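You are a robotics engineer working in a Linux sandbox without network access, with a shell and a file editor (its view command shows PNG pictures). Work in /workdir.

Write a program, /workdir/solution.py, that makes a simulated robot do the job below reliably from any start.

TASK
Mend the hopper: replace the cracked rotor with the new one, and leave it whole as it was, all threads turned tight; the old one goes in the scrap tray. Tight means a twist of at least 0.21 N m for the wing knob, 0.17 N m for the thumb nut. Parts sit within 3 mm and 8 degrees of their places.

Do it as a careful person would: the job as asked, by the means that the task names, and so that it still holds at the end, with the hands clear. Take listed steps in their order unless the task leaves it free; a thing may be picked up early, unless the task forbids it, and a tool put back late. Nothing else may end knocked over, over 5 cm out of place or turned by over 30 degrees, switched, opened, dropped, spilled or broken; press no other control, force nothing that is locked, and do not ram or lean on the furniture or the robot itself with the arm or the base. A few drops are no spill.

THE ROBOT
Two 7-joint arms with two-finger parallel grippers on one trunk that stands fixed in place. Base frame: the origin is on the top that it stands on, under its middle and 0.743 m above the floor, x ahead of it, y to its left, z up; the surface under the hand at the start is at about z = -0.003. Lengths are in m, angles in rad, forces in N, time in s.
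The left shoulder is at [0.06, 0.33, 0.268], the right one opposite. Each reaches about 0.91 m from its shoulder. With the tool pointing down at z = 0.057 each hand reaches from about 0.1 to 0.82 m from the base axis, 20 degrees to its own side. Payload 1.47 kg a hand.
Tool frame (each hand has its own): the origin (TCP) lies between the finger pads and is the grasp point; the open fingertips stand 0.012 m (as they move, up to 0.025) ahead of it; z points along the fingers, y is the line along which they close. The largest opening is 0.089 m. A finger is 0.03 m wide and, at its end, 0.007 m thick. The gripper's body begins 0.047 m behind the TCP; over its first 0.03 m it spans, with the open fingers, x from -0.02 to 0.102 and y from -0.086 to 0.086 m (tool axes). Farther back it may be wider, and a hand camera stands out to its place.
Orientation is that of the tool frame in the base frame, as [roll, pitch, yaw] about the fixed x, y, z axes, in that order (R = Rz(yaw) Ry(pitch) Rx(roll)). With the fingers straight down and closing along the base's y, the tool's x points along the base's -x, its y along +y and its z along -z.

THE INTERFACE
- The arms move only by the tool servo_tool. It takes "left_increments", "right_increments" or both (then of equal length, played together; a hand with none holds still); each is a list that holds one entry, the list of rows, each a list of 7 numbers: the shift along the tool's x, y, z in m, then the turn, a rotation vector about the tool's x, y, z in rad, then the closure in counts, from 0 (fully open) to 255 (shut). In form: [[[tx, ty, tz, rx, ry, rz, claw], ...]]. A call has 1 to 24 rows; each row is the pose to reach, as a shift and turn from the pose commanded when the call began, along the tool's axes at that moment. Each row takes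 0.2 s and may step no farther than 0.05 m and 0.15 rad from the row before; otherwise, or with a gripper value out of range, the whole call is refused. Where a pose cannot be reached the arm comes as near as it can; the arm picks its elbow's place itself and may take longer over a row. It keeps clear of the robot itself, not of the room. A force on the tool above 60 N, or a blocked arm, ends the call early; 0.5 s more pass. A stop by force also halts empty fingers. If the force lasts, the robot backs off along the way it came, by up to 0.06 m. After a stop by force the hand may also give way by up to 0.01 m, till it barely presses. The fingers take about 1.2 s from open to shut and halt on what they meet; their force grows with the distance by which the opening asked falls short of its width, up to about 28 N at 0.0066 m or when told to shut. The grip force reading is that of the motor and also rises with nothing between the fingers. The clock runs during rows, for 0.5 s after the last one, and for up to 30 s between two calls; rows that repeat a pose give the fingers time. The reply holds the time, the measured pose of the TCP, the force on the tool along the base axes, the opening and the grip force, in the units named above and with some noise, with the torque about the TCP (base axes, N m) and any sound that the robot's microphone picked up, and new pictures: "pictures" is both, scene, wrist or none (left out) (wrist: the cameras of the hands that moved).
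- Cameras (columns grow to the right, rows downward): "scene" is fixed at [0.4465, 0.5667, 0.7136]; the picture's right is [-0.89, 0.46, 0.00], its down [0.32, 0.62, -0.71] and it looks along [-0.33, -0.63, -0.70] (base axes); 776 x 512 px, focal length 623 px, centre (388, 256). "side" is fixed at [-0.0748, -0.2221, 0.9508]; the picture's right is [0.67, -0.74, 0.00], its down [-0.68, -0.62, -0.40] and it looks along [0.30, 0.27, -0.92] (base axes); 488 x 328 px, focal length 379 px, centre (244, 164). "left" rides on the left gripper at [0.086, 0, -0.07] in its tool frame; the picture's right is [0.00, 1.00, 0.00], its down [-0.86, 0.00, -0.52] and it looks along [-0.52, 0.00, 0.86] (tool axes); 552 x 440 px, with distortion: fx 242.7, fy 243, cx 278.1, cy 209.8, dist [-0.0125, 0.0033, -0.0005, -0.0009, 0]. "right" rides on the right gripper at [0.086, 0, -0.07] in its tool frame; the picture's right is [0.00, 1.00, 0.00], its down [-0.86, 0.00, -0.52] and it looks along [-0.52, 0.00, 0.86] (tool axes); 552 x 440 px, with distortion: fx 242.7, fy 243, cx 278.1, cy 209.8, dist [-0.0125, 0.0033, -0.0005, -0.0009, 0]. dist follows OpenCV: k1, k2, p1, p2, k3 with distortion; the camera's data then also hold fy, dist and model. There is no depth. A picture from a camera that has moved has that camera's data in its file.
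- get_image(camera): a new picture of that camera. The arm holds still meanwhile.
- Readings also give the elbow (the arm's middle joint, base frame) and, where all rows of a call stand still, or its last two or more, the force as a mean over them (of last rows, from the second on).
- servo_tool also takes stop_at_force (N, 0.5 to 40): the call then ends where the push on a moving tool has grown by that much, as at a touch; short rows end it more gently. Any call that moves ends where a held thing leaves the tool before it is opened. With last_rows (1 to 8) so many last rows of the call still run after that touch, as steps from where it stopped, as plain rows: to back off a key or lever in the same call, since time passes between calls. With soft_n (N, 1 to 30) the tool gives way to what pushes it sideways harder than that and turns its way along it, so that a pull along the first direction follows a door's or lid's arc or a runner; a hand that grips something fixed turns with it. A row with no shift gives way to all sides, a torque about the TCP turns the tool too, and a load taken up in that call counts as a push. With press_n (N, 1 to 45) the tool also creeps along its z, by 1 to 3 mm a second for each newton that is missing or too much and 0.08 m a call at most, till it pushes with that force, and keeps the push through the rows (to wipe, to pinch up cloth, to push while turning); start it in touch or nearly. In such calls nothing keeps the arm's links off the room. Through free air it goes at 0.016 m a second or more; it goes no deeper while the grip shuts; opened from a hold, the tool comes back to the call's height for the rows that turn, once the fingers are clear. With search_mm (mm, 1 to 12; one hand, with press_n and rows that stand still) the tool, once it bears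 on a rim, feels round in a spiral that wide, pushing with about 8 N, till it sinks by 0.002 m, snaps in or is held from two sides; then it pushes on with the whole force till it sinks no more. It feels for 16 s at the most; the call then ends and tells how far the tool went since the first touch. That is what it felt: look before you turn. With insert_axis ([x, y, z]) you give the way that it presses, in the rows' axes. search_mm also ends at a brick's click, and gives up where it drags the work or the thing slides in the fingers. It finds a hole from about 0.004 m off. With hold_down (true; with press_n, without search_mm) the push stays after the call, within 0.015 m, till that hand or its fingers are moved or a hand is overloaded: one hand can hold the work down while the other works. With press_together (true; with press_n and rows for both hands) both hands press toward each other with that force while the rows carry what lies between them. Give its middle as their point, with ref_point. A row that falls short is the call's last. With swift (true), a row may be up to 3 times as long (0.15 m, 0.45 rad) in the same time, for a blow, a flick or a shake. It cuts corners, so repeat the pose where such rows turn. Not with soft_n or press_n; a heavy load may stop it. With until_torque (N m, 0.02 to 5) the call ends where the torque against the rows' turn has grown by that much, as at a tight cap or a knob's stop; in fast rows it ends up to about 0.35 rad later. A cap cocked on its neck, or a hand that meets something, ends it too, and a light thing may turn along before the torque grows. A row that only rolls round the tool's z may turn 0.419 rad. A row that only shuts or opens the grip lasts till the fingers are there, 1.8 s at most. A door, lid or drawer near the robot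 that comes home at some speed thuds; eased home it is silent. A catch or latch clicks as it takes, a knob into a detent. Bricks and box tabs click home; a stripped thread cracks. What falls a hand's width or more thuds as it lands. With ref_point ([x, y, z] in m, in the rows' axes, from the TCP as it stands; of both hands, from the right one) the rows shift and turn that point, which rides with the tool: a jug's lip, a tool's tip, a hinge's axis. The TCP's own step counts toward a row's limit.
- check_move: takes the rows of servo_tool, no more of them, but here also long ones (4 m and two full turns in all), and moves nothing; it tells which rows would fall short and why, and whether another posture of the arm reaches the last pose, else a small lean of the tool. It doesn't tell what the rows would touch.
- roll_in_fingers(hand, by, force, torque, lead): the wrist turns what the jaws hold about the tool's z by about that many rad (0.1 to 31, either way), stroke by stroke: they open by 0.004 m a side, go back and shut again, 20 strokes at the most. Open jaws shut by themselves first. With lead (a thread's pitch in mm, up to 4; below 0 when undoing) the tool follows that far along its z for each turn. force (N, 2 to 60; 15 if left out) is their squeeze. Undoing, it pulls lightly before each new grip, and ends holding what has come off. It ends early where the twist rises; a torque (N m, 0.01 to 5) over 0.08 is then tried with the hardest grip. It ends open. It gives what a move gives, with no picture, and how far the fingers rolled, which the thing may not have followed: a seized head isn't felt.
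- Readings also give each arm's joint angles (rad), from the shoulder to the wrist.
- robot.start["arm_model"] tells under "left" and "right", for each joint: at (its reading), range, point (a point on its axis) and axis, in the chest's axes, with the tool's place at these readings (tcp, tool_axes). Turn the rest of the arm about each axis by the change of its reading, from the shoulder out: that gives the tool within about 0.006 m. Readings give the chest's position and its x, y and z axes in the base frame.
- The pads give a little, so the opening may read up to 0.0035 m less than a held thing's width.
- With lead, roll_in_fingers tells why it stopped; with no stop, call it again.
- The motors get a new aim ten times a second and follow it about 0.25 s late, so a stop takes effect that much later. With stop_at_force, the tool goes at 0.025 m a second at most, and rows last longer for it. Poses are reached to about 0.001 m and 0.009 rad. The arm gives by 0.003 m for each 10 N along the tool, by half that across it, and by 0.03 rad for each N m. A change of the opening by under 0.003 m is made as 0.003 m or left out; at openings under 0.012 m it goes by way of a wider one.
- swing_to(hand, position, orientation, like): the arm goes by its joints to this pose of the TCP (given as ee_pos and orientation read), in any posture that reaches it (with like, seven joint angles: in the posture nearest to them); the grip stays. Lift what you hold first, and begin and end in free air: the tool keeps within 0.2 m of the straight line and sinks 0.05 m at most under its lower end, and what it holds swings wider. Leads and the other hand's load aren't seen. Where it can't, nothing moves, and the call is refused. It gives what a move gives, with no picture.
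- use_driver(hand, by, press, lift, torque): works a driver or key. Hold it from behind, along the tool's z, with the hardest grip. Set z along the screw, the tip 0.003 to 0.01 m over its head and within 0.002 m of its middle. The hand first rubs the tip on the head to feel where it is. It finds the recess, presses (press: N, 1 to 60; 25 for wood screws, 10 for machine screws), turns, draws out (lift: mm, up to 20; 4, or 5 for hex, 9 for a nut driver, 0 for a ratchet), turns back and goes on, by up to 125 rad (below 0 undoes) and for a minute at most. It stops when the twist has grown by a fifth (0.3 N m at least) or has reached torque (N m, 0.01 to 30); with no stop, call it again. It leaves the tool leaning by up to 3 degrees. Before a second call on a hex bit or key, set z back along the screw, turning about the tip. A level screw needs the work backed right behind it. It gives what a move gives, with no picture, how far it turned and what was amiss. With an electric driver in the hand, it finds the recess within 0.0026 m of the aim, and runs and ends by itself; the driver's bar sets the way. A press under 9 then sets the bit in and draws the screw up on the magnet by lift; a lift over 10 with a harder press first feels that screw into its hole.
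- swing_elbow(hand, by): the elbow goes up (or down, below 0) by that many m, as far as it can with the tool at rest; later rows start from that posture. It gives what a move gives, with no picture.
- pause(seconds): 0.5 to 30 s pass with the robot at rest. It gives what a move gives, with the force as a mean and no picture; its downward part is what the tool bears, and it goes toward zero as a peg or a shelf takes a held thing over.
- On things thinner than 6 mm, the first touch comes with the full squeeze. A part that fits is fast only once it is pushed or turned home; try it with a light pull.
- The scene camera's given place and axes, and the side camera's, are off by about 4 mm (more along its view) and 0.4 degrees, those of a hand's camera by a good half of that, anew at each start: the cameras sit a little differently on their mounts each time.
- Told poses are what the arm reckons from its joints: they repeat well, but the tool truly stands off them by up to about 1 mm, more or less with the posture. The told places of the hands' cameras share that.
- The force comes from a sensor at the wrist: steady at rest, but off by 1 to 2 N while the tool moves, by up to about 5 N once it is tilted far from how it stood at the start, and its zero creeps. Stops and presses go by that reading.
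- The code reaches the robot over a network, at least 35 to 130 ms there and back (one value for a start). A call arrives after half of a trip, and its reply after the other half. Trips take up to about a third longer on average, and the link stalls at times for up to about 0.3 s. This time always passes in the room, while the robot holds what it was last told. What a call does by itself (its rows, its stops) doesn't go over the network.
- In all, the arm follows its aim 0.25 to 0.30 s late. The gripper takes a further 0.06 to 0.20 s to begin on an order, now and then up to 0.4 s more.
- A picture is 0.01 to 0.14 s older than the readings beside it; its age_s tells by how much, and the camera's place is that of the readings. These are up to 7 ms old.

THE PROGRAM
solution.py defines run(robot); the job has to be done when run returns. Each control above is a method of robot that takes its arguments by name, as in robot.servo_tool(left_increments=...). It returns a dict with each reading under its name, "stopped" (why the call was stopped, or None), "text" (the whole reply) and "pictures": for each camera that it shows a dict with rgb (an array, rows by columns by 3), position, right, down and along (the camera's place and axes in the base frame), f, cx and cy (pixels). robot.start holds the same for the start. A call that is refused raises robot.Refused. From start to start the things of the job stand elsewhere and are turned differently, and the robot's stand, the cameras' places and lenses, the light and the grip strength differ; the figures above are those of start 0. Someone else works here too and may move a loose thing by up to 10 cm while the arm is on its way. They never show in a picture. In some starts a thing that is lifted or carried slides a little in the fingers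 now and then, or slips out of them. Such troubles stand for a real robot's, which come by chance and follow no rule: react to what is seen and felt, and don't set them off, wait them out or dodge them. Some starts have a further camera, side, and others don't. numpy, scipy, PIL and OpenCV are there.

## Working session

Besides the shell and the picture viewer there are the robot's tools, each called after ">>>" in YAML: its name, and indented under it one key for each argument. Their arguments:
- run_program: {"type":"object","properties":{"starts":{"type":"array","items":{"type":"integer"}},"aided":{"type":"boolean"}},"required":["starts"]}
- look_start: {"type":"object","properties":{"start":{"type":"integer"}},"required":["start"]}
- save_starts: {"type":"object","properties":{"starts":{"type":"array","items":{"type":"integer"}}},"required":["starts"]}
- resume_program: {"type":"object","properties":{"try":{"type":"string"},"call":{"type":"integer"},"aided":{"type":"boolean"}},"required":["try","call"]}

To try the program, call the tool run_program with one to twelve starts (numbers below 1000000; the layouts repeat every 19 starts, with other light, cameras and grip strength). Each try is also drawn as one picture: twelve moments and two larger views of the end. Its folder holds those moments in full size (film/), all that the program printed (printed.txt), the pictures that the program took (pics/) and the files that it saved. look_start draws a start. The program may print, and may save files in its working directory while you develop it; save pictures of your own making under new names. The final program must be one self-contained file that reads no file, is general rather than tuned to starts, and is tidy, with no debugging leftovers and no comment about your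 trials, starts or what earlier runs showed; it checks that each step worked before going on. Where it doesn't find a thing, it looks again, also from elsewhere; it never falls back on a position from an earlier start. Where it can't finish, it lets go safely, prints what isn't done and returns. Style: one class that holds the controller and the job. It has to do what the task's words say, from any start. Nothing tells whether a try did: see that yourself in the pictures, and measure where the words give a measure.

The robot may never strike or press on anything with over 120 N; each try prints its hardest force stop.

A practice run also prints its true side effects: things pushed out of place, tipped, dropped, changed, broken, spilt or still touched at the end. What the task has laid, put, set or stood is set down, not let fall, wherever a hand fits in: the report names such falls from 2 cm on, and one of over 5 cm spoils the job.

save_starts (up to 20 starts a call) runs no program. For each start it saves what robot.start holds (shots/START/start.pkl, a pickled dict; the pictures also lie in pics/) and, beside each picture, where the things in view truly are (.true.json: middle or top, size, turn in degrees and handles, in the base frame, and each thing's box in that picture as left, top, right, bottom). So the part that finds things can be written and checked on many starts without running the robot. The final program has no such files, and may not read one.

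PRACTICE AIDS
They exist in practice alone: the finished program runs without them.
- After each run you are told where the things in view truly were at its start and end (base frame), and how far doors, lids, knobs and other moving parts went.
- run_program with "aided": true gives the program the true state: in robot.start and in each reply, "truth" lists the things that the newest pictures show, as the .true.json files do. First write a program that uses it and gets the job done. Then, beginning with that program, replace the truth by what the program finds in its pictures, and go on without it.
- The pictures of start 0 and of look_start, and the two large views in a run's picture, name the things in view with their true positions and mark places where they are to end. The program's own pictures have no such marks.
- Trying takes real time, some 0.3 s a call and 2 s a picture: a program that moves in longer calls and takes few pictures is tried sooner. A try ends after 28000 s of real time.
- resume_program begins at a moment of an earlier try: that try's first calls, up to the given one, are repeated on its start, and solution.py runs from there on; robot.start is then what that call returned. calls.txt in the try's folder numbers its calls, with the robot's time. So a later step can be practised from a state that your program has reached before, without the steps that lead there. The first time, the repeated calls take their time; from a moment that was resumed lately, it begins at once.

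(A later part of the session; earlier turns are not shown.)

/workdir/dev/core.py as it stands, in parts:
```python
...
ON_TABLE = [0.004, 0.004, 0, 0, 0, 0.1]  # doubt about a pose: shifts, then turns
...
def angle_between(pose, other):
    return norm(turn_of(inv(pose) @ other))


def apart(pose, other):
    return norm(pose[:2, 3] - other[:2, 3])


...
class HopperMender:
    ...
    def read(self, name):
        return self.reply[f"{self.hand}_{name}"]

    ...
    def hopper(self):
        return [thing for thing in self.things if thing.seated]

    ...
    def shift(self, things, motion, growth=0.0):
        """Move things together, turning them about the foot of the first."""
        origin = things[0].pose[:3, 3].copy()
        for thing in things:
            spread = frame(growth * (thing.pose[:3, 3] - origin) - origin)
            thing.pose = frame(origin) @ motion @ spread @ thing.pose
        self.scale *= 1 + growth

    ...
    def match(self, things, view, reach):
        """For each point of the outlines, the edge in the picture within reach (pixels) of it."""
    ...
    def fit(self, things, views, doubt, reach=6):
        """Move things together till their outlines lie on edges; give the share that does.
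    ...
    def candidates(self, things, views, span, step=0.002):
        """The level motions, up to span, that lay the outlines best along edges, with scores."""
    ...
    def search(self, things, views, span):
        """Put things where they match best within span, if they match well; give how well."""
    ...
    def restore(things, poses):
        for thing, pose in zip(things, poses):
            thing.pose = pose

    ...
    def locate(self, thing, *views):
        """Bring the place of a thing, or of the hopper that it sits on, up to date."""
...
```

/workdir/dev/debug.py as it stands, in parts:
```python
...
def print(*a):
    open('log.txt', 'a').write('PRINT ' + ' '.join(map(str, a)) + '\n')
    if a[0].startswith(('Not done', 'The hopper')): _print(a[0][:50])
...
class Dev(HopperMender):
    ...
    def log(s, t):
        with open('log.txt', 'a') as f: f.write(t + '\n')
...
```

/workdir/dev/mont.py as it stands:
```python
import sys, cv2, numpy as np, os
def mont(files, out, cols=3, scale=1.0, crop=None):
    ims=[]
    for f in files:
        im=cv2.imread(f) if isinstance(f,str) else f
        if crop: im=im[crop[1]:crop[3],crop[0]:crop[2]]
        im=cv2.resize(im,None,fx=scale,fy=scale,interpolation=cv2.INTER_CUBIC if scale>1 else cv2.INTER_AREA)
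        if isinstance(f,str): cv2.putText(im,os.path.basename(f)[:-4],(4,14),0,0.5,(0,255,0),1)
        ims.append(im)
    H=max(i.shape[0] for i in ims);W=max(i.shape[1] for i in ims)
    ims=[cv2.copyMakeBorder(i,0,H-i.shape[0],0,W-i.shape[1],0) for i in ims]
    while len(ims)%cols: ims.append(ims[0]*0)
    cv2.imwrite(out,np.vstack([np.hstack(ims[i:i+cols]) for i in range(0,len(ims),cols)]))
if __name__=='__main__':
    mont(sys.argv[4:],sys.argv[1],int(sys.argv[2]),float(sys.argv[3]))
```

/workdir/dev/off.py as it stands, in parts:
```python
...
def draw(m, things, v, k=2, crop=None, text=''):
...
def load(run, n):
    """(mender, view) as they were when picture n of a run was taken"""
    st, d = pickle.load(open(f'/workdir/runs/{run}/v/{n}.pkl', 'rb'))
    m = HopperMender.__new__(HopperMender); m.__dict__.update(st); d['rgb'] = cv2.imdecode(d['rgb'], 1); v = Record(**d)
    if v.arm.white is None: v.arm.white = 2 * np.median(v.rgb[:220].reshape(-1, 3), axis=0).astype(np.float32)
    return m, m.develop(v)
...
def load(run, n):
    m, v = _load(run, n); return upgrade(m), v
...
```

>>> run_program:
  starts: [171,173,175,184]
  aided: true

```text
start 171: the program ran to its end; ended at 958 s after 755 calls; force stops 0; side effects: none; picture: runs/048_start171/film.png
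truly, at the start (base frame, m): hopper base middle [0.211, 0.012, 0.038], turned -83.0 degrees; rotor middle [0.268, 0.227, 0.009], turned -66.0 degrees; hopper bowl middle [0.211, 0.012, 0.082], turned -83.0 degrees; wing knob middle [0.211, 0.012, 0.079], turned -83.0 degrees; thumb nut middle [0.2, 0.106, 0.057], turned -83.0 degrees; thumb nut middle [0.222, -0.083, 0.057], turned -83.0 degrees; cracked rotor middle [0.211, 0.012, 0.058], turned -83.0 degrees; scrap tray top [0.242, -0.232, 0.001], turned -91.0 degrees; leaflet middle [0.48, -0.043, 0.135], turned -94.0 degrees; scrap tray middle [0.242, -0.232, 0.009], turned -91.0 degrees; insulating tape middle [0.562, -0.42, 0.006], turned -91.0 degrees
truly, at the end (base frame, m): hopper base middle [0.21, 0.012, 0.038], turned -83.0 degrees; rotor middle [0.268, 0.227, 0.009], turned -66.0 degrees; hopper bowl middle [0.301, 0.44, 0.032], turned 0.0 degrees; wing knob middle [0.21, 0.012, 0.079], turned -83.0 degrees; thumb nut middle [0.361, 0.28, 0.004], turned 58.0 degrees; thumb nut middle [0.341, -0.08, 0.004], turned 37.0 degrees; cracked rotor middle [0.211, 0.012, 0.058], turned -83.0 degrees; scrap tray top [0.242, -0.232, 0.001], turned -91.0 degrees; leaflet middle [0.48, -0.043, 0.135], turned -94.0 degrees; scrap tray middle [0.242, -0.232, 0.009], turned -91.0 degrees

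start 173: the program ran to its end; ended at 1213 s after 973 calls; force stops 0; side effects: none; picture: runs/048_start173/film.png
truly, at the start (base frame, m): hopper base middle [0.221, 0.111, 0.031], turned -47.0 degrees; rotor middle [0.263, 0.337, 0.002], turned -115.0 degrees; hopper bowl middle [0.221, 0.111, 0.075], turned -47.0 degrees; wing knob middle [0.221, 0.111, 0.073], turned -47.0 degrees; thumb nut middle [0.157, 0.18, 0.051], turned -47.0 degrees; thumb nut middle [0.286, 0.042, 0.051], turned -47.0 degrees; cracked rotor middle [0.221, 0.111, 0.051], turned -47.0 degrees; scrap tray top [0.313, -0.144, -0.005], turned -84.0 degrees; leaflet middle [0.557, 0.119, 0.118], turned -95.0 degrees; scrap tray middle [0.313, -0.144, 0.002], turned -84.0 degrees; oil can middle [0.571, 0.679, 0.088], turned -64.0 degrees; insulating tape middle [0.655, -0.288, 0.001], turned -84.0 degrees
truly, at the end (base frame, m): hopper base middle [0.221, 0.111, 0.031], turned -47.0 degrees; rotor middle [0.263, 0.337, 0.002], turned -115.0 degrees; hopper bowl middle [0.402, 0.48, 0.026], turned 25.0 degrees; wing knob middle [0.221, 0.111, 0.073], turned -47.0 degrees; thumb nut middle [0.26, 0.24, -0.002], turned -10.0 degrees; thumb nut middle [0.342, -0.001, -0.002], turned -153.0 degrees; cracked rotor middle [0.221, 0.111, 0.051], turned -47.0 degrees; scrap tray top [0.313, -0.144, -0.005], turned -84.0 degrees; scrap tray middle [0.313, -0.144, 0.002], turned -84.0 degrees; leaflet middle [0.557, 0.119, 0.118], turned -95.0 degrees

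start 175: the program ran to its end; ended at 996 s after 654 calls; force stops 0; side effects: none; picture: runs/048_start175/film.png
truly, at the start (base frame, m): hopper base middle [0.229, 0.064, 0.038], turned -147.0 degrees; rotor middle [0.332, 0.302, 0.006], turned 177.0 degrees; hopper bowl middle [0.229, 0.064, 0.086], turned -147.0 degrees; wing knob middle [0.229, 0.064, 0.083], turned -147.0 degrees; thumb nut middle [0.316, 0.121, 0.059], turned -147.0 degrees; thumb nut middle [0.141, 0.008, 0.059], turned -147.0 degrees; cracked rotor middle [0.229, 0.064, 0.06], turned -147.0 degrees; scrap tray top [0.314, -0.238, -0.003], turned -87.0 degrees; leaflet middle [0.557, -0.035, 0.127], turned -81.0 degrees; scrap tray middle [0.314, -0.238, 0.004], turned -87.0 degrees; insulating tape middle [0.648, -0.402, 0.003], turned -87.0 degrees
truly, at the end (base frame, m): hopper base middle [0.229, 0.064, 0.038], turned -147.0 degrees; rotor middle [0.332, 0.302, 0.006], turned 177.0 degrees; hopper bowl middle [0.4, 0.501, 0.032], turned -59.0 degrees; wing knob middle [0.229, 0.064, 0.083], turned -147.0 degrees; thumb nut middle [0.38, 0.181, 0.001], turned -153.0 degrees; thumb nut middle [0.2, -0.1, 0.001], turned 109.0 degrees; cracked rotor middle [0.229, 0.064, 0.06], turned -147.0 degrees; scrap tray top [0.314, -0.238, -0.003], turned -87.0 degrees; leaflet middle [0.557, -0.035, 0.127], turned -81.0 degrees; scrap tray middle [0.314, -0.238, 0.004], turned -87.0 degrees

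start 184: the program ran to its end; ended at 1194 s after 744 calls; force stops 0; side effects: none; picture: runs/048_start184/film.png
truly, at the start (base frame, m): hopper base middle [0.176, 0.113, 0.032], turned -87.0 degrees; rotor middle [0.392, 0.295, 0.002], turned -165.0 degrees; hopper bowl middle [0.176, 0.113, 0.078], turned -87.0 degrees; wing knob middle [0.176, 0.113, 0.075], turned -87.0 degrees; thumb nut middle [0.171, 0.211, 0.053], turned -87.0 degrees; thumb nut middle [0.181, 0.015, 0.053], turned -87.0 degrees; cracked rotor middle [0.176, 0.113, 0.053], turned -87.0 degrees; scrap tray top [0.305, -0.143, -0.005], turned -87.0 degrees; leaflet middle [0.587, 0.109, 0.127], turned -88.0 degrees; scrap tray middle [0.305, -0.143, 0.002], turned -87.0 degrees; insulating tape middle [0.64, -0.304, 0.001], turned 93.0 degrees; oil can middle [0.605, 0.666, 0.086], turned -67.0 degrees
truly, at the end (base frame, m): hopper base middle [0.176, 0.113, 0.032], turned -87.0 degrees; rotor middle [0.392, 0.295, 0.002], turned -165.0 degrees; hopper bowl middle [0.281, 0.48, 0.027], turned 0.0 degrees; wing knob middle [0.176, 0.113, 0.075], turned -87.0 degrees; thumb nut middle [0.302, 0.222, -0.002], turned -83.0 degrees; thumb nut middle [0.3, 0.02, -0.002], turned 159.0 degrees; cracked rotor middle [0.176, 0.113, 0.053], turned -87.0 degrees; scrap tray top [0.305, -0.143, -0.005], turned -87.0 degrees; scrap tray middle [0.305, -0.143, 0.002], turned -87.0 degrees; leaflet middle [0.587, 0.109, 0.127], turned -88.0 degrees
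```

```bash
cd /workdir; for s in 171 173 175 184; do echo $s; grep "CURVE" runs/048_start$s/log.txt | grep -v trouble | cut -c7-330; done
```

```text
171
thumb nut -1 start -0: 4@-0 2@-0 2@-0 7@-0 11@-0 6@-2 8@-3 4@-5 5@-7 6@-8 3@-10 3@-12 4@-13 2@-15 3@-17
thumb nut 1 start 1: 4@1 5@1 12@1 14@3 14@7 22@9 20@11 22@13 15@14 14@14 15@14 12@15 8@15 3@15
thumb nut 1 start 15: 19@16 14@16 13@16 6@16 1@16 -1@16 9@16 20@16 19@16 16@16 18@17 14@17 10@17 5@17
thumb nut 1 start 17: 22@17 19@17 15@17 10@17 4@17 1@17 8@17 14@17 22@18
final 18
thumb nut -1 start -0: 8@-1 6@-3 6@-4 -0@-6 4@-8 4@-10 3@-11 1@-13 2@-15 2@-17 3@-18 2@-20 2@-22 2@-23 2@-25
thumb nut 1 start 1: 15@3 15@6 20@9 25@10 23@13 18@14 17@14 13@14 5@14 2@14 3@14 9@14 16@14 25@14
thumb nut 1 start 14: 7@15 1@15 -1@15 7@15 14@15 23@15
final 15
wing knob -1 start -0: 14@-0 15@-0 11@-0 12@-0 9@-0 7@-0 7@-0 6@-0 7@-0 7@-0 5@-0 11@-0 17@-1 17@-3 16@-4 15@-6 15@-8 15@-9 13@-11 11@-13 12@-15 10@-16 7@-18 8@-20 5@-22 6@-23 3@-25 4@-27 2@-28 2@-30
wing knob 1 start -19: 9@-19 7@-19 8@-19 6@-19 7@-19 7@-19 5@-19 7@-19 3@-19 8@-18 10@-17 10@-16 10@-15 14@-13 13@-12 13@-11 12@-9 16@-8 19@-7 17@-5 18@-4 19@-3 18@-2 17@-0 34@-0 54@-0
final -0
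173
thumb nut -1 start -0: 3@-0 -0@-0 2@-0 3@-0 6@-1 8@-2 10@-3 8@-5 7@-6 5@-8 3@-10 4@-11 3@-13 3@-15 2@-16
thumb nut 1 start -3: 4@-3 9@-2 13@1 16@4 16@6 16@9 18@11 21@13 15@13 12@13 9@13 6@13 3@13 3@13
thumb nut 1 start 14: 16@15 15@15 12@15 6@15 3@15 3@15 13@15 17@15 18@15 16@16 12@16 9@16 7@16 1@16
thumb nut 1 start 16: 15@16 13@16 14@16 9@16 5@16 -2@16 8@16 16@16 17@17 18@17 17@17 14@17 9@17 1@17
thumb nut 1 start 17: 21@17 17@18 14@18 10@18 4@18 1@18 5@18 15@18 24@18 18@18 16@18 12@19 8@19 6@19
final 19
thumb nut -1 start -0: 4@-1 6@-3 4@-5 1@-7 3@-8 2@-10 3@-12 3@-14 2@-15 3@-17 1@-19 2@-20 3@-22 3@-24 3@-26
thumb nut 1 start 4: 5@4 -2@4 4@4 13@5 18@7 15@9 25@11 20@14 19@14 19@14 14@14 11@14 6@15 6@15
thumb nut 1 start 15: 15@15 14@15 8@15 0@15 0@15 3@15 12@15 22@15 22@16 17@16 17@16 11@16 7@16 6@16
thumb nut 1 start 16: 19@16 19@17 11@17 4@17 6@17 2@17 9@17 14@17 24@17
final 17
wing knob -1 start -0: 11@-0 10@-0 10@-0 9@-0 8@-0 6@-0 7@-0 5@-0 6@-0 8@-0 2@-0 3@-0 17@-0 16@-2 17@-3 16@-5 18@-7 16@-8 13@-10 13@-12 12@-14 10@-15 9@-17 8@-19 5@-21 6@-22 4@-24 3@-26 2@-28 1@-29
wing knob 1 start -15: 12@-14 10@-14 9@-14 10@-14 10@-14 8@-14 7@-14 7@-14 5@-14 7@-14 5@-14 6@-14 4@-14 7@-14 13@-13 12@-11 15@-10 14@-9 16@-8 17@-6 19@-5 17@-4 19@-2 15@-1 16@-0 52@1
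final -0
175
thumb nut -1 start -0: 7@-1 7@-3 2@-5 -3@-6 2@-8 3@-10 1@-11 1@-13 1@-15 1@-16 2@-18 2@-20 1@-22 1@-23 1@-25
thumb nut 1 start -0: 12@3 9@5 12@5 18@7 20@9 20@12 27@15 31@17 30@19 30@21
final 21
thumb nut -1 start -0: 5@-1 3@-3 5@-5 3@-7 4@-9 3@-10 3@-12 3@-14 2@-15 3@-17 3@-19 2@-20 3@-22 3@-24 2@-26
thumb nut 1 start 5: 16@8 21@12 25@14 18@14 16@14 13@14 6@14 20@15 29@16
thumb nut 1 start 14: 35@18
final 18
wing knob -1 start -0: 18@-1 18@-3 19@-4 18@-6 17@-8 16@-10 14@-11 13@-13 11@-15 10@-17 10@-18 8@-20 6@-22 6@-24 5@-25 4@-27 1@-29 2@-30 2@-32
wing knob 1 start -13: 15@-12 15@-11 16@-10 17@-8 18@-7 19@-5 13@-4 17@-3 17@-2 19@-1 26@-0 25@-0 22@-0 22@-0 20@-0 19@-0 19@-0 17@-0 18@-0 16@-0 16@-0 14@-0 15@-0 14@-0 14@-0 17@-0 35@-0 42@-0
final -0
184
thumb nut -1 start -0: 7@-1 8@-3 6@-5 3@-7 5@-8 -0@-10 -0@-12 -0@-13 2@-15 2@-17 2@-18 2@-20 2@-22 1@-24 2@-26
thumb nut 1 start -1: 14@3 8@6 19@9 19@13 27@15 27@17 24@17 21@17
final 17
thumb nut -1 start -0: 5@-1 4@-3 5@-5 5@-7 4@-8 3@-10 1@-12 2@-14 2@-15 2@-17 3@-18 3@-20 3@-22 2@-24 2@-25
thumb nut 1 start 2: 4@5 17@8 15@9 12@9 7@9 13@9 18@10 16@13 25@15
thumb nut 1 start 13: 24@16 30@18 24@19
final 19
wing knob -1 start -0: 21@-0 20@-0 20@-0 18@-0 16@-0 15@-0 14@-0 14@-0 13@-0 13@-0 14@-0 22@-0 23@-1 22@-3 20@-4 22@-6 20@-8 20@-9 18@-11 15@-13 15@-14 14@-16 11@-18 10@-20 9@-21 7@-23 6@-25 5@-27 2@-29 3@-31 1@-32 3@-34
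wing knob 1 start -15: 13@-15 14@-13 16@-12 17@-11 17@-9 17@-8 19@-7 19@-7 16@-7 19@-7 16@-7 14@-7 14@-7 13@-7 12@-7 8@-7 14@-7 11@-7 12@-7 12@-7 17@-7 22@-6 23@-5 21@-4 21@-2 23@-1 22@-0 44@1
final -0
```

```bash
cd /workdir; awk '/call 1029/{f=1} f' runs/047_start173/log.txt | grep "locate\|plan\|TROUBLE\|reach_for" | cut -c1-170 | sed -n 5,32p; echo; grep -B12 "BREAK.*106" runs/047_start176/log.txt | cut -c1-150 | head -11; grep "plan thumb" runs/047_start176/log.txt | tail -7; grep -A60 "BREAK.*106" runs/047_start176/log.txt | grep "locate\|TROUBLE" | cut -c1-150
```

```text
 v73 locate thumb nut err [-0.2,-0.4,-1.2] 0.4d tilt 0/0 moved 0.1 q[0.64, 0.14, 0.0, 0.0, 0.0, 0.0]
 v74 locate hopper err [0.2,0.1,-1.0] -0.5d tilt 0/0 moved 1.2 q[0.59, 0.6, 0.08, 0.12, 0.06, 0.08, 0.48, 0.82]
!! TROUBLE the thumb nut may not be tight yet
 plan thumb nut right score 4 head 133 lean 0
 v75 locate thumb nut err [0.3,-0.0,-1.6] 0.5d tilt 0/0 moved 0.2 q[0.6, 0.6, 0.19, 0.16, 0.2, 0.23, 0.4, 0.48]
  #1151 2004s reach_for r [157.7,180.2,106.7] y133 F[0.2,0.1,-0.2] Tz0.0 g40.7/0.0 q0.0/2.2  
  #1152 2006s reach_for r [157.9,181.2,71.0] y132 F[0.2,0.3,-0.4] Tz-0.01 g40.7/0.0 q0.0/2.2  
 v76 locate thumb nut err [-26.3,-92.8,-1.6] 0.2d tilt 0/0 moved 96.5 q[0.61, 0.62, 0.1, 0.08, 0.08, 0.08, 0.0, 0.71]
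!! TROUBLE the thumb nut is not between the fingers
 plan thumb nut left score 20 head -157 lean 0
 v77 locate thumb nut err [-0.5,0.4,-1.6] -0.4d tilt 0/0 moved 96.6 q[0.45, 0.66, 0.18, 0.16, 0.09, 0.09, 0.76, 0.86]
!! TROUBLE the thumb nut has moved
 plan thumb nut right score 3 head 133 lean 0
 v78 locate thumb nut err [-0.3,0.1,-1.6] -0.5d tilt 0/0 moved 0.4 q[0.72, 0.6, 0.74]
  #1185 2048s reach_for r [158.2,181.0,106.1] y133 F[-0.2,0.2,-0.3] Tz0.0 g40.7/0.0 q0.0/2.2  
  #1186 2050s reach_for r [158.1,180.8,71.4] y133 F[0.1,0.3,-0.3] Tz0.0 g40.7/0.2 q0.0/2.2  
 v79 locate thumb nut err [-27.5,-91.0,-1.6] -0.1d tilt 0/0 moved 95.1 q[0.62, 0.66, 0.07, 0.06, 0.03, 0.15, 0.0, 0.81]
!! TROUBLE the thumb nut is not between the fingers
 plan thumb nut left score 19 head -158 lean 0
 v80 locate thumb nut err [-0.7,0.5,-1.6] -0.4d tilt 0/0 moved 95.3 q[0.47, 0.73, 0.16, 0.07, 0.13, 0.12, 0.8, 0.78]
!! TROUBLE the thumb nut has moved
 plan thumb nut right score 3 head 133 lean 0
 v81 locate thumb nut err [-0.3,0.1,-1.6] -0.4d tilt 0/0 moved 0.6 q[0.68, 0.68, 0.18, 0.19, 0.17, 0.21, 0.64, 0.72]
  #1218 2092s reach_for r [158.0,181.4,106.1] y132 F[0.3,0.6,-0.3] Tz0.01 g40.7/0.1 q0.0/2.2  
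  #1219 2094s reach_for r [158.0,180.8,71.7] y133 F[0.1,0.2,-0.1] Tz0.01 g40.7/0.1 q0.0/2.2  
 v82 locate thumb nut err [-0.7,-0.2,-1.6] -0.1d tilt 0/0 moved 0.5 q[0.59, 0.4, 0.09, 0.08, 0.05, 0.06, 0.0, 0.84]
!! TROUBLE the thumb nut may not be tight yet
 plan thumb nut right score 4 head 133 lean 0

  #1063 2041s wrench r [195.4,211.0,84.4] y145 F[3.4,0.0,3.4] Tz-0.07 g25.6/28.2 q0.1/2.0  
  #1064 2042s wrench r [195.4,211.0,84.4] y146 F[3.2,0.3,3.2] Tz-0.07 g25.6/28.1 q0.1/2.0  
  #1065 2043s wrench r [195.4,211.0,84.4] y147 F[3.0,-0.5,3.9] Tz-0.05 g25.6/27.7 q0.1/1.9  
  #1066 2044s wrench r [195.4,211.1,84.4] y148 F[3.3,0.0,2.4] Tz-0.04 g25.6/27.6 q0.1/1.9  
  #1067 2045s wrench r [195.4,211.1,84.4] y149 F[2.8,-0.2,2.8] Tz-0.27 g25.6/27.7 q0.1/1.9  
  #1068 2046s wrench r [195.3,211.1,84.4] y149 F[2.6,-0.8,3.2] Tz-0.39 g25.6/28.2 q0.1/1.9  
  #1069 2047s wrench r [195.2,211.1,84.4] y150 F[2.0,-0.1,3.5] Tz-0.46 g25.6/28.1 q0.1/1.9  
  #1070 2048s wrench r [195.1,211.1,84.4] y150 F[1.5,-0.4,3.7] Tz-0.63 g25.6/27.7 q0.1/1.9  
  #1071 2048s wrench r [195.0,211.1,84.4] y151 F[1.0,-0.6,3.3] Tz-0.76 g25.6/27.8 q0.1/1.9  
  #1072 2049s wrench r [194.8,211.2,84.4] y152 F[0.6,-0.4,2.6] Tz-0.94 g25.6/27.7 q0.1/1.9  
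  #1073 2050s wrench r [194.8,211.2,84.4] y152 F[0.4,-0.6,2.8] Tz-1.07 g25.6/27.6 q0.1/1.9  
 plan thumb nut right score 2 head 128 lean 0
 plan thumb nut left score 27 head 92 lean 0
 plan thumb nut left score 30 head 120 lean 0
 plan thumb nut left score 30 head 120 lean 0
 plan thumb nut right score 3 head -150 lean 0
 plan thumb nut right score 4 head 128 lean 0
 plan thumb nut right score 3 head 128 lean 0
 v72 locate thumb nut err [0.8,0.0,-0.8] -0.2d tilt 0/0 moved 1.8 q[0.66, 0.67, 0.08, 0.26, 0.07, 0.15, 0.9, 0.95]
 v73 locate thumb nut err [0.6,-0.2,-0.8] -0.2d tilt 0/0 moved 0.3 q[0.72, 0.8, 0.8]
 v74 locate thumb nut err [-2.7,-1.7,-0.8] -0.2d tilt 0/0 moved 3.6 q[0.59, 0.43, 0.06, 0.05, 0.13, 0.1, 0.0, 0.8]
 v75 locate thumb nut err [0.3,0.2,-0.8] -0.3d tilt 0/0 moved 3.3 q[0.66, 0.65, 0.18, 0.16, 0.08, 0.19, 0.8, 0.77]
 v76 locate cracked rotor err [0.1,0.3,-0.7] 0.2d tilt 0/0 moved 0.4 q[0.84]
 v77 locate scrap tray err [0.7,0.5,-0.4] -89.6d tilt 0/0 moved 1.9 q[1.0]
```

```bash
cd /workdir; awk '/    def picture\(/{f=1} f' dev/core.py | head -362
```

```text
    def picture(self):
        self.note(self.robot.pause(seconds=0.5))
        self.arms[self.hand].weights.append(self.read("ft_force")[2])
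        shot = self.robot.get_image(camera=self.hand)["pictures"][self.hand]
        camera = frame(shot["position"])
        camera[:3, :3] = np.transpose([shot["right"], shot["down"], shot["along"]])
        return Record(rgb=shot["rgb"], camera=camera, focal=(shot["f"], shot.get("fy", shot["f"])),
                      centre=(shot["cx"], shot["cy"]), lens=shot.get("dist", np.zeros(5)),
                      arm=self.arms[self.hand], tool=self.tool(), gap=self.read("finger_gap"))

    def develop(self, view):
        """Add to a picture its colour channels, and a mask of what the hand leaves in sight."""
        red, green, blue = cv2.split(cv2.GaussianBlur(view.rgb / view.arm.white, (0, 0), 0.6))
        view.colours = np.dstack([np.sqrt((red + green + blue) / 3 + 0.02), blue - red,
                                  (red + green) / 2 - blue, red - (green + blue) / 2])
        mask, inner = np.ones(view.rgb.shape[:2], np.uint8), view.gap / 2 + 0.002
        tip = TIP - 0.0135 * (view.gap / FULL_GAP) ** 3.5
        blocks = [((-0.016, 0.016), (inner, inner + 0.006), (-0.02, tip)),
                  ((-0.016, 0.016), (inner, inner + 0.013), (-0.03, tip - 0.028)),
                  ((-0.018, 0.018), (inner, inner + 0.022), (-0.055, tip - 0.048)),
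                  ((-0.02, 0.02), (0, 0.086), (-0.07, -0.044))]
        for side, block in product((1, -1), blocks):
            corners = np.array([*product(*block)]) * (1, side, 1)
            pixels = self.project(view, apply(view.tool, corners))
            cv2.fillConvexPoly(mask, cv2.convexHull(pixels.round().astype(np.int32)), 0)
        view.mask = cv2.erode(mask, np.ones((5, 5)), borderValue=0)
        return view

    def snap(self):
        return self.develop(self.picture())

    @staticmethod
    def project(view, points, nudge=np.eye(4)):
        local = apply(inv(view.camera @ view.arm.mount @ nudge), points)
        x, y = (local[..., axis] / np.maximum(local[..., 2], 0.01) for axis in (0, 1))
        k1, k2, p1, p2, k3 = view.lens
        square = np.minimum(x * x + y * y, 4)
        radial = 1 + square * (k1 + square * (k2 + square * k3))
        bent = [x * radial + 2 * p1 * x * y + p2 * (square + 2 * x * x),
                y * radial + 2 * p2 * x * y + p1 * (square + 2 * y * y)]
        return np.stack(bent, axis=-1) * view.focal + view.centre

    @staticmethod
    def sample(image, pixels, nearest=False):
        mode = cv2.INTER_NEAREST if nearest else cv2.INTER_LINEAR
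        return cv2.remap(image, pixels.astype(np.float32), None, mode)

    def flatten(self, view, cells, height):
        """A picture's colours on a level grid, and which of its cells are in sight."""
        pixels = self.project(view, np.dstack([cells, np.full(cells.shape[:2], height)]))
        return self.sample(view.colours, pixels), self.sample(view.mask, pixels, nearest=True) > 0

    def all_but(self, *some):
        return [thing for thing in self.things if not any(thing is other for other in some)]

    def hopper(self):
        return [thing for thing in self.things if thing.seated]

    def radius(self, thing):
        return self.scale * norm(thing.outline[:, :2], axis=1).max()

    def middle(self, part):
        return apply(part.pose, self.scale * np.array([0, 0, part.middle]))

    def cloud(self, part, pose):
        """Points all round a part."""
        profile = [(radius, height) for radius, *ends in part.solids[:, 2:5] for height in ends]
        clouds = [points for points, _ in part.lumps] or [lathed(*profile)]
        return apply(pose, self.scale * np.vstack(clouds))

    def shift(self, things, motion, growth=0.0):
        """Move things together, turning them about the foot of the first."""
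        origin = things[0].pose[:3, 3].copy()
        for thing in things:
            spread = frame(growth * (thing.pose[:3, 3] - origin) - origin)
            thing.pose = frame(origin) @ motion @ spread @ thing.pose
        self.scale *= 1 + growth

    def outline(self, things):
        """Feet, tops and normals of the things' outlines in the base frame, colours and signs."""
        feet, tops = (np.vstack([apply(t.pose, self.scale * t.outline[:, [0, 1, column]])
                                 for t in things]) for column in (4, 5))
        normals = np.vstack([t.outline[:, 2:4] @ t.pose[:3, :2].T for t in things])
        colours, signs = np.vstack([t.outline[:, 6:] for t in things]).astype(int).T
        return feet, tops, normals, colours, signs

    def rims(self, thing, view):
        """Rows along an upright thing's outline: point, tangent, normal, top, colour, sign."""
        feet, tops, normals, colours, signs = self.outline([thing])
        toward = (normals * (view.camera[:3, 3] - tops)).sum(axis=1, keepdims=True)
        facing = toward * thing.pose[2, 2] > 0
        return np.c_[np.where(facing, feet, tops), np.cross(thing.pose[:3, 2], normals), normals,
                     np.maximum(feet, tops)[:, 2], colours, signs]

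    def silhouette(self, thing, view):
        """The same rows along the silhouette of a thing's lumps, however it lies."""
        sight = apply(inv(thing.pose), view.camera[:3, 3])
        rows, hulls = [], []
        for cloud, face in thing.lumps:
            if face and face * sight[2] < 0.4 * norm(sight):
                continue
            cloud = apply(thing.pose, self.scale * cloud)
            pixels = self.project(view, cloud).astype(np.float32)
            order = cv2.convexHull(pixels, returnPoints=False).ravel()
            loop = np.r_[order, order[0]]
            run = np.r_[0, np.cumsum(norm(np.diff(pixels[loop], axis=0), axis=1))]
            shares = angles_round(12 if face else 32) / (2 * np.pi)
            points, ahead = (np.transpose([np.interp((shares + more) * run[-1], run, values)
                                           for values in cloud[loop].T]) for more in (0.01, 0.011))
            normals = (points - cloud.mean(axis=0)) * (-100 if face else 100)
            rows.append(np.c_[points, 1e4 * (ahead - points), normals, points[:, 2],
                              np.tile((thing.colour, 1, face), (len(points), 1))])
            hulls += [] if face else [pixels[order]]
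        rows = np.vstack(rows)
        free = [max(cv2.pointPolygonTest(hull, pixel, True) for hull in hulls) < 0.1
                for pixel in self.project(view, rows[:, :3]).tolist()]
        return rows[free | (rows[:, -1] != 0), :-1]

    def hidden(self, points, tops, eye, but=()):
        """Which points lie behind a solid that is taller than their own edge."""
        solids = self.solids(t for t in self.all_but(*but) if t.pose is not None and not t.astray)
        slopes = (eye - points)[:, :2] / np.maximum(eye[2] - points[:, 2:], 1e-3)
        levels = np.linspace(solids[:, 3], solids[:, 4], 4)[:, None]
        rises = np.maximum(np.minimum(levels, eye[2]) - points[:, 2:], 0.002)
        out = beside(points[:, None, :2] + rises[..., None] * slopes[:, None], solids)
        return ((solids[:, 4] > tops[:, None] + 0.0025) & (out.min(axis=0) < solids[:, 2] + 0.001)
                & (out.max(axis=0) > solids[:, 5])).any(axis=1)

    def match(self, things, view, reach):
        """For each point of the outlines, the edge in the picture within reach (pixels) of it."""
        rows = np.vstack([(self.silhouette if t.lumps else self.rims)(t, view) for t in things])
        points, tangents, normals = np.split(rows[:, :9], 3, axis=1)
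        colours, signs = rows[:, 10:].astype(int).T
        pixels = self.project(view, points)
        along = self.project(view, points + 1e-4 * tangents) - pixels
        along /= norm(along, axis=1, keepdims=True) + 1e-12
        across = along[:, ::-1] * (1, -1)
        outward = self.project(view, points + 1e-4 * normals) - pixels
        across *= np.sign((across * outward).sum(axis=1, keepdims=True))
        seen = self.sample(view.mask, pixels[None], nearest=True)[0] > 0
        seen &= ~self.hidden(points, rows[:, 9], view.camera[:3, 3], [t for t in things if t.lumps])

        offsets, each = np.arange(-reach - 1.5, reach + 1.51, 0.5), np.arange(len(points))
        lines = pixels[:, None] + offsets[:, None] * across[:, None]
        profiles = sum(self.sample(view.colours, lines + side * along[:, None])
                       for side in (-1, 0, 1)) / 3
        steps, offsets = profiles[:, :-4] - profiles[:, 4:], offsets[3:-3]
        light = profiles[..., :1] ** 2 + 1e-3  # weighed by it, a tint also shows in deep shade
        weighed = profiles[:, :-4] * light[:, 4:] - profiles[:, 4:] * light[:, :-4]
        steps[..., 1:] = np.maximum(steps, weighed / light.mean(axis=1, keepdims=True))[..., 1:]
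        steps = np.where(signs[:, None], steps[each, :, colours] * signs[:, None],
                         np.hypot(steps[..., GREY], 0.4 * steps[..., YELLOW]))
        before, here, after = steps[:, :-2], steps[:, 1:-1], steps[:, 2:]
        peaks = np.where((here >= before) & (here > after) & (here > 0.02), here, 0)
        best = each, np.argmax(np.sqrt(peaks) / (1 + (offsets / reach) ** 2), axis=1)
        bend = np.minimum(before[best] - 2 * here[best] + after[best], -1e-6)
        miss = offsets[best[1]] + 0.25 * np.clip((before[best] - after[best]) / bend, -1, 1)
        return Record(view=view, points=points, across=across, seen=seen, miss=miss,
                      edges=pixels + miss[:, None] * across,
                      weights=seen * peaks[best] / (peaks[best] + 0.04))

    def fit(self, things, views, doubt, reach=6):
        """Move things together till their outlines lie on edges; give the share that does.

        The doubt may go on, after the pose, with the camera's mount and the scale.
        """
        doubt = np.r_[doubt, np.zeros(13 - len(doubt))]
        units = np.diag(doubt)[doubt > 0]
        total = np.zeros(len(units))
        for reach in np.geomspace(reach, 2, 5):
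            matches = [self.match(things, view, reach) for view in views]
            origin = things[0].pose[:3, 3]
            misses = self.misses(matches, origin, np.zeros(13))
            slopes = np.transpose([(self.misses(matches, origin, 1e-3 * unit) - misses) / 1e-3
                                   for unit in units])
            strengths = np.concatenate([match.weights for match in matches])
            step = np.zeros(len(units))
            for width in np.geomspace(reach / 2, max(0.4, reach / 8), 10):
                weighted = slopes.T * strengths / (1 + ((misses + slopes @ step) / width) ** 2)
                stiffness = weighted @ slopes + np.eye(len(units))
                step = -np.linalg.solve(stiffness, weighted @ misses + total)
            total += step
            change = step @ units
            self.shift(things, frame(change[:3], change[3:6]), change[12])
            views[0].arm.mount = views[0].arm.mount @ frame(change[6:9], change[9:12])
        matches = [self.match(things, view, 2) for view in views]
        slack = 2 if things[0] is self.tray else 0.9
        hits = sum(((match.weights > 0) & (abs(match.miss) < slack)).sum() for match in matches)
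        return hits / max(sum(match.seen.sum() for match in matches), 25)

    def misses(self, matches, origin, change):
        motion, nudge = frame(origin + change[:3], change[3:6]), frame(change[6:9], change[9:12])
        misses = []
        for match in matches:
            points = apply(motion, (1 + change[12]) * (match.points - origin))
            offsets = self.project(match.view, points, nudge) - match.edges
            misses.append((offsets * match.across).sum(axis=1))
        return np.concatenate(misses)

    def candidates(self, things, views, span, step=0.002):
        """The level motions, up to span, that lay the outlines best along edges, with scores."""
        _, tops, normals, colours, _ = self.outline(things)
        origin = things[0].pose[:3, 3]
        spokes, normals = (tops - origin)[:, :2] @ (1, 1j) / step, normals[:, :2] @ (1, 1j)
        rim, half = int(abs(spokes).max()) + 2, int(span / step)
        grid = np.moveaxis(np.indices([2 * (rim + half) + 1] * 2), 0, -1) - rim - half
        cells, kinds = origin[:2] + step * grid, np.c_[tops[:, 2].round(3), colours]
        layers, layer_of = np.unique(kinds, axis=0, return_inverse=True)
        fields = np.zeros((len(layers), *cells.shape[:2]), np.complex64)
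        for (field, (height, colour)), view in product(zip(fields, layers), views):
            flat, seen = self.flatten(view, cells, height)
            down, right = np.gradient(cv2.GaussianBlur(flat[..., int(colour)], (0, 0), 1))
            slope = (down + 1j * right) * ndimage.binary_erosion(seen, iterations=2)
            field += slope ** 2 / (abs(slope) ** 2 + 0.015 ** 2)
        count = int(np.ceil(2 * np.pi / things[0].symmetry * rim / 2))
        turns = (np.arange(count) - count // 2) * 2 * np.pi / things[0].symmetry / count
        scores = np.zeros((count, 2 * half + 1, 2 * half + 1), np.float32)
        for score, rotor in zip(scores, np.exp(1j * turns)):
            for layer, spoke, normal in zip(layer_of.ravel(), spokes * rotor, normals * rotor):
                row, column = rim + round(spoke.real), rim + round(spoke.imag)
                window = fields[layer, row:row + len(score), column:column + len(score)]
                score += (window * np.complex64(np.conj(normal) ** 2)).real
        best = scores.max(axis=0)
        peaks = np.argwhere(best == ndimage.maximum_filter(best, 9))
        peaks = sorted(map(tuple, peaks), key=lambda peak: -best[peak])[:5]
        return [(best[peak], frame((*step * (np.array(peak) - half), 0))
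                 @ spin(turns[scores[:, peak[0], peak[1]].argmax()])) for peak in peaks]

    def search(self, things, views, span):
        """Put things where they match best within span, if they match well; give how well."""
        before = [thing.pose for thing in things]
        best = self.fit(things, views, ON_TABLE) * self.plausible(things[0])
        poses = [thing.pose for thing in things]
        if best < 0.7:
            self.restore(things, before)
            for _, motion in self.candidates(things, views, span):
                self.restore(things, before)
                self.shift(things, motion)
                quality = self.fit(things, views, ON_TABLE)
                if quality > best and self.plausible(things[0]):
                    best, poses = quality, [thing.pose for thing in things]
        self.restore(things, poses if best >= GOOD_MATCH else before)
        return best

    @staticmethod
    def restore(things, poses):
        for thing, pose in zip(things, poses):
            thing.pose = pose

    def plausible(self, thing):
        """A thing is neither sunk in the table nor where its twin is known to be."""
        twins = [other for other in self.all_but(thing) if other.pose is not None
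                 and np.array_equal(other.outline, thing.outline)]
        return (self.cloud(thing, thing.pose)[:, 2].min() > self.table - 0.004
                and all(apart(twin.pose, thing.pose) > 1.8 * self.radius(thing) for twin in twins))

    def locate(self, thing, *views):
        """Bring the place of a thing, or of the hopper that it sits on, up to date."""
        if not thing.seated:
            return self.search([thing], views, 0.12) >= GOOD_MATCH
        plain = [part for part in self.hopper() if part is not self.knob]
        knob = inv(self.base.pose) @ self.knob.pose
        if self.search(plain, views, 0.12) < GOOD_MATCH:
            return False
        for part in (self.base, self.bowl):
            if self.bowl.seated:
                self.fit([part], views, 0.1 * np.array(ON_TABLE), 3)
        if self.knob.seated:
            self.knob.pose = self.base.pose @ knob
        if thing is self.knob:
            self.shows(thing, *views)
        return True

    def shows(self, part, *views):
        """Tell whether a seated part is to be seen in its place, and measure the knob's turn."""
        place = part.pose
        turns = sorted(np.arange(-5, 7) * np.pi / 12, key=abs) if part is self.knob else [0]
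        quality = self.best_of(part, views, [place @ spin(turn) for turn in turns], ON_TABLE)
        there = quality >= FAIR_MATCH and apart(part.pose, place) < 0.0025
        part.pose = place @ spin(there * (part is self.knob) * heading_of(inv(place) @ part.pose))
        return there

    def best_of(self, thing, views, guesses, doubt, reach=6):
        """Fit a thing from several first guesses; leave it at the best, and give how good it is."""
        results = []
        for guess in guesses:
            thing.pose = guess
            quality = self.fit([thing], views, doubt, reach)
            results.append((quality * self.plausible(thing), thing.pose))
        quality, thing.pose = max(results, key=lambda result: result[0])
        return quality

    def see_held(self, view):
        """Measure how the held part sits in the fingers; it may have slid or tipped in them.

        One view doesn't tell how far off a small part is, so one that has slid counts as astray.
        """
        part = self.held
        turns = (0, 0.18, -0.18, 0.36, -0.36) if part.symmetry < 100 else (0,)
        guesses = [part.pose @ spin(turn) for turn in turns]
        quality, pose = self.best_of(part, [view], guesses, ON_TABLE), part.pose
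        slid = quality < 0.3 or apart(pose, guesses[0]) > 0.003
        part.astray |= bool(slid and part.lumps)
        if slid or not part.lumps:
            pads = backed(view.tool, 0.006 - TIP)
            tilts = (0, 0.2, -0.2, 0.4, -0.4) if quality < FAIR_MATCH else (0,)
            slides = [pads @ frame((x, 0, z), (0, tilt, 0)) @ inv(pads) for tilt in tilts
                      for x in (0, 0.005, -0.005, 0.01, -0.01) for z in (0, 0.007)]
            guesses = [pose] + [slide @ guess for slide in slides for guess in guesses]
            freely = self.best_of(part, [view], guesses, IN_HAND, 10)
            change = inv(pose) @ part.pose
            off_level = abs(change[2, 3]) > 0.002 or tilt_of(change) > 0.055
            if freely > quality + (0 if off_level and not part.lumps else 0.2):
                quality, pose = freely, part.pose
        if quality >= FAIR_MATCH:
            self.grip = inv(pose) @ view.tool
        part.pose = view.tool @ inv(self.grip)

    # ---- Finding what is lost ----

    def glances(self, hand, poses):
        """Views from those of the poses that the hand gets to."""
        for pose in poses:
            load = self.held
            try:
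                self.use(hand)
                if not load:
                    self.set_gap(FULL_GAP)
                self.travel(pose)
            except (RuntimeError, self.robot.Refused):
                if load:
                    raise
                self.let_go()
            else:
                yield self.snap()

    def lookouts(self, thing, hand):
        """Wide views, first round where a thing last was, as far out as the hand has room."""
        for (x, y, z), heading in product([(*thing.pose[:2, 3], 0.28), *SURVEY], (np.pi, 1, -1)):
            places = np.linspace((x, y, z), (*MIDDLE, z), 5)
            poses = [downward(place, heading + turn) for place in places for turn in (0, 0.4, -0.4)]
            clear = (pose for pose in poses if self.rate(hand, pose, opening=FULL_GAP) > 0.005)
            yield from self.glances(hand, islice(clear, 1))

    def find(self, thing):
        if not any(self.locate(thing, view) for view in self.lookouts(thing, self.hand)):
            if thing is self.base or thing is self.tray:
                raise RuntimeError(f"the {thing.name} is not to be seen")
            self.lose(thing, f"the {thing.name} is not to be seen")

    def track_down(self, part, needed=True):
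        """Find out where and how a part lies if it is astray; tell whether that is known."""
        tried = []
        for place in self.leads(part) if part.astray else ():
            if len(tried) < 8 and all(norm(place - other) > 0.04 for other in tried):
                tried.append(place)
                if self.examine(part, place):
                    return True
        if part.astray and needed:
            raise RuntimeError(f"the {part.name} is not to be seen")
        return not part.astray
```

```bash
cd /workdir; grep " stroke r\| regrip r" runs/047_start176/log.txt | head -8 | cut -c1-130; cat > dev/t50.py <<'E'
import re, glob, collections, numpy as np
# large torques at the end of strokes; jumps of the hopper
for f in sorted(glob.glob('/workdir/runs/04[2467]*/log.txt')):
    L = open(f).read().split('\n'); big = []; plan = ''
    for l in L:
        if l.startswith(' plan'): plan = l
        k = re.match(r'  #(\d+) \d+s (stroke|regrip|wrench) (\w) (\S+) y(\S+) F(\S+) Tz(\S+)', l)
        if k and abs(float(k[7])) > (0.62 if k[2] == 'wrench' else 0.36): big.append(f'#{k[1]} {k[2][0]}{k[3]} y{k[5]} {k[7]}')
    jumps = [l.split(' locate ')[0] + l.split('err')[1].split('d tilt')[0] + l.split('moved')[1][:18] for l in L if ' locate ' in l and 'err' in l and 'FAILED' not in l and max(map(abs, eval(re.search(r'err (\[.*?\])', l)[1])[:2])) > (2.4 if 'tray' not in l else 6)]
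    if big or jumps: print(f.split('/')[-2], len(big), big[:3], jumps[:4])
E
dev/py t50.py | cut -c1-300
```

```text
  #216 430s regrip r [195.4,211.3,86.4] y104 F[-0.5,-1.3,-0.1] Tz-0.03 g25.3/27.9 q-0.0/2.6  
  #225 438s stroke r [195.6,211.6,86.5] y151 F[-1.2,-4.2,5.0] Tz-0.02 g25.3/27.5 q0.1/1.9  
  #226 448s regrip r [195.0,211.6,84.8] y104 F[-1.9,-0.5,0.6] Tz-0.01 g26.0/17.7 q-0.0/2.6  
  #227 450s stroke r [195.1,211.7,84.9] y151 F[-0.9,0.6,0.2] Tz-0.02 g26.0/18.3 q0.1/1.9  
  #228 459s regrip r [195.2,211.9,86.6] y104 F[-1.9,-0.7,0.7] Tz-0.01 g25.3/18.7 q0.0/2.6  
  #229 460s stroke r [195.3,211.9,86.7] y151 F[-2.0,-0.2,0.2] Tz-0.01 g25.3/18.8 q0.1/1.9  
  #230 470s regrip r [195.0,211.8,87.6] y104 F[-2.0,-1.0,0.6] Tz-0.01 g26.0/18.5 q-0.0/2.6  
  #231 471s stroke r [195.1,211.9,87.7] y151 F[-0.8,0.1,0.2] Tz0.01 g26.0/18.3 q0.1/1.9  
044_start164 0 [] [' v8 [2.5,0.3,0.2] -0.2 0.5 q[0.63, 0.63,']
046_start169 0 [] [' v46 [3.7,-0.6,-0.3] 0.5 3.1 q[0.55, 0.54,']
047_start172 0 [] [' v59 [0.9,-2.5,0.0] -0.6 1.2 q[0.69, 0.67,', ' v67 [0.6,-2.5,0.2] -0.2 1.4 q[0.94]']
047_start173 0 [] [' v76 [-26.3,-92.8,-1.6] 0.2 96.5 q[0.61, 0.62', ' v79 [-27.5,-91.0,-1.6] -0.1 95.1 q[0.62, 0.66', ' v90 [91.0,22.6,-1.6] -0.3 93.5 q[0.62, 0.63']
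047_start174 0 [] [' v34 [-0.0,-3.1,0.5] 0.8 52.6 q[0.0, 0.19,']
047_start176 4 ['#1070 wr y150 -0.63', '#1071 wr y151 -0.76', '#1072 wr y152 -0.94'] [' v16 [106.8,-0.9,-0.8] -0.3 106.8 q[0.5, 0.56', ' v19 [107.2,-0.8,-0.8] -0.4 107.0 q[0.52, 0.5', ' v74 [-2.7,-1.7,-0.8] -0.2 3.6 q[0.59, 0.43,']
```

```bash
cd /workdir; cat > dev/t51.py <<'E'
from off import *
ims = []
for run, n in (('047_start173', 76), ('047_start173', 79), ('047_start176', 74)):
    m, v = load(run, n); things = [p for p in m.hopper() if p is not m.knob]; before = [t.pose for t in things]
    def stat():
        M = m.match(things, v, 2); return f'{((M.weights > 0) & (abs(M.miss) < 0.9)).sum()}/{M.seen.sum()} d{apart(before[0], things[0].pose)*1000:.1f} a{np.degrees(angle_between(before[0], things[0].pose)):.1f}'
    line = stat() + ' -> '; m.fit(things, [v], ON_TABLE); line += stat(); ims.append(draw(m, things, v, 1, text=f'{n} first'))
    m.restore(things, before)
    for _, motion in m.candidates(things, [v], 0.12):
        m.restore(things, before); m.shift(things, motion); m.fit(things, [v], ON_TABLE); line += ' | ' + stat()
    m.restore(things, before); m.locate(m.base, v); ims.append(draw(m, things, v, 1, text='locate')); print(line, '=>', stat())
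cv2.imwrite('/workdir/dev/a.png', np.vstack([np.hstack(ims[0:2]), np.hstack(ims[4:6])]))
E
dev/py t51.py
```

```text
41/80 d0.0 a0.0 -> 49/80 d0.3 a0.9 | 48/78 d1.2 a61.8 | 10/104 d100.0 a45.2 | 12/155 d104.5 a51.9 | 13/168 d103.8 a11.1 | 11/133 d97.6 a0.2 => 48/79 d1.2 a61.8
45/78 d0.0 a0.0 -> 48/77 d0.3 a0.6 | 49/74 d1.2 a60.4 | 11/154 d104.4 a9.2 | 6/106 d97.7 a43.1 | 4/145 d107.8 a49.8 | 15/98 d103.7 a42.5 => 51/78 d1.2 a60.4
25/65 d0.0 a0.0 -> 38/64 d0.4 a2.0 | 29/67 d0.7 a61.1 | 9/140 d127.1 a5.1 | 5/95 d30.9 a63.8 | 7/53 d26.9 a53.3 | 9/87 d24.2 a71.6 => 37/64 d0.4 a2.0
```

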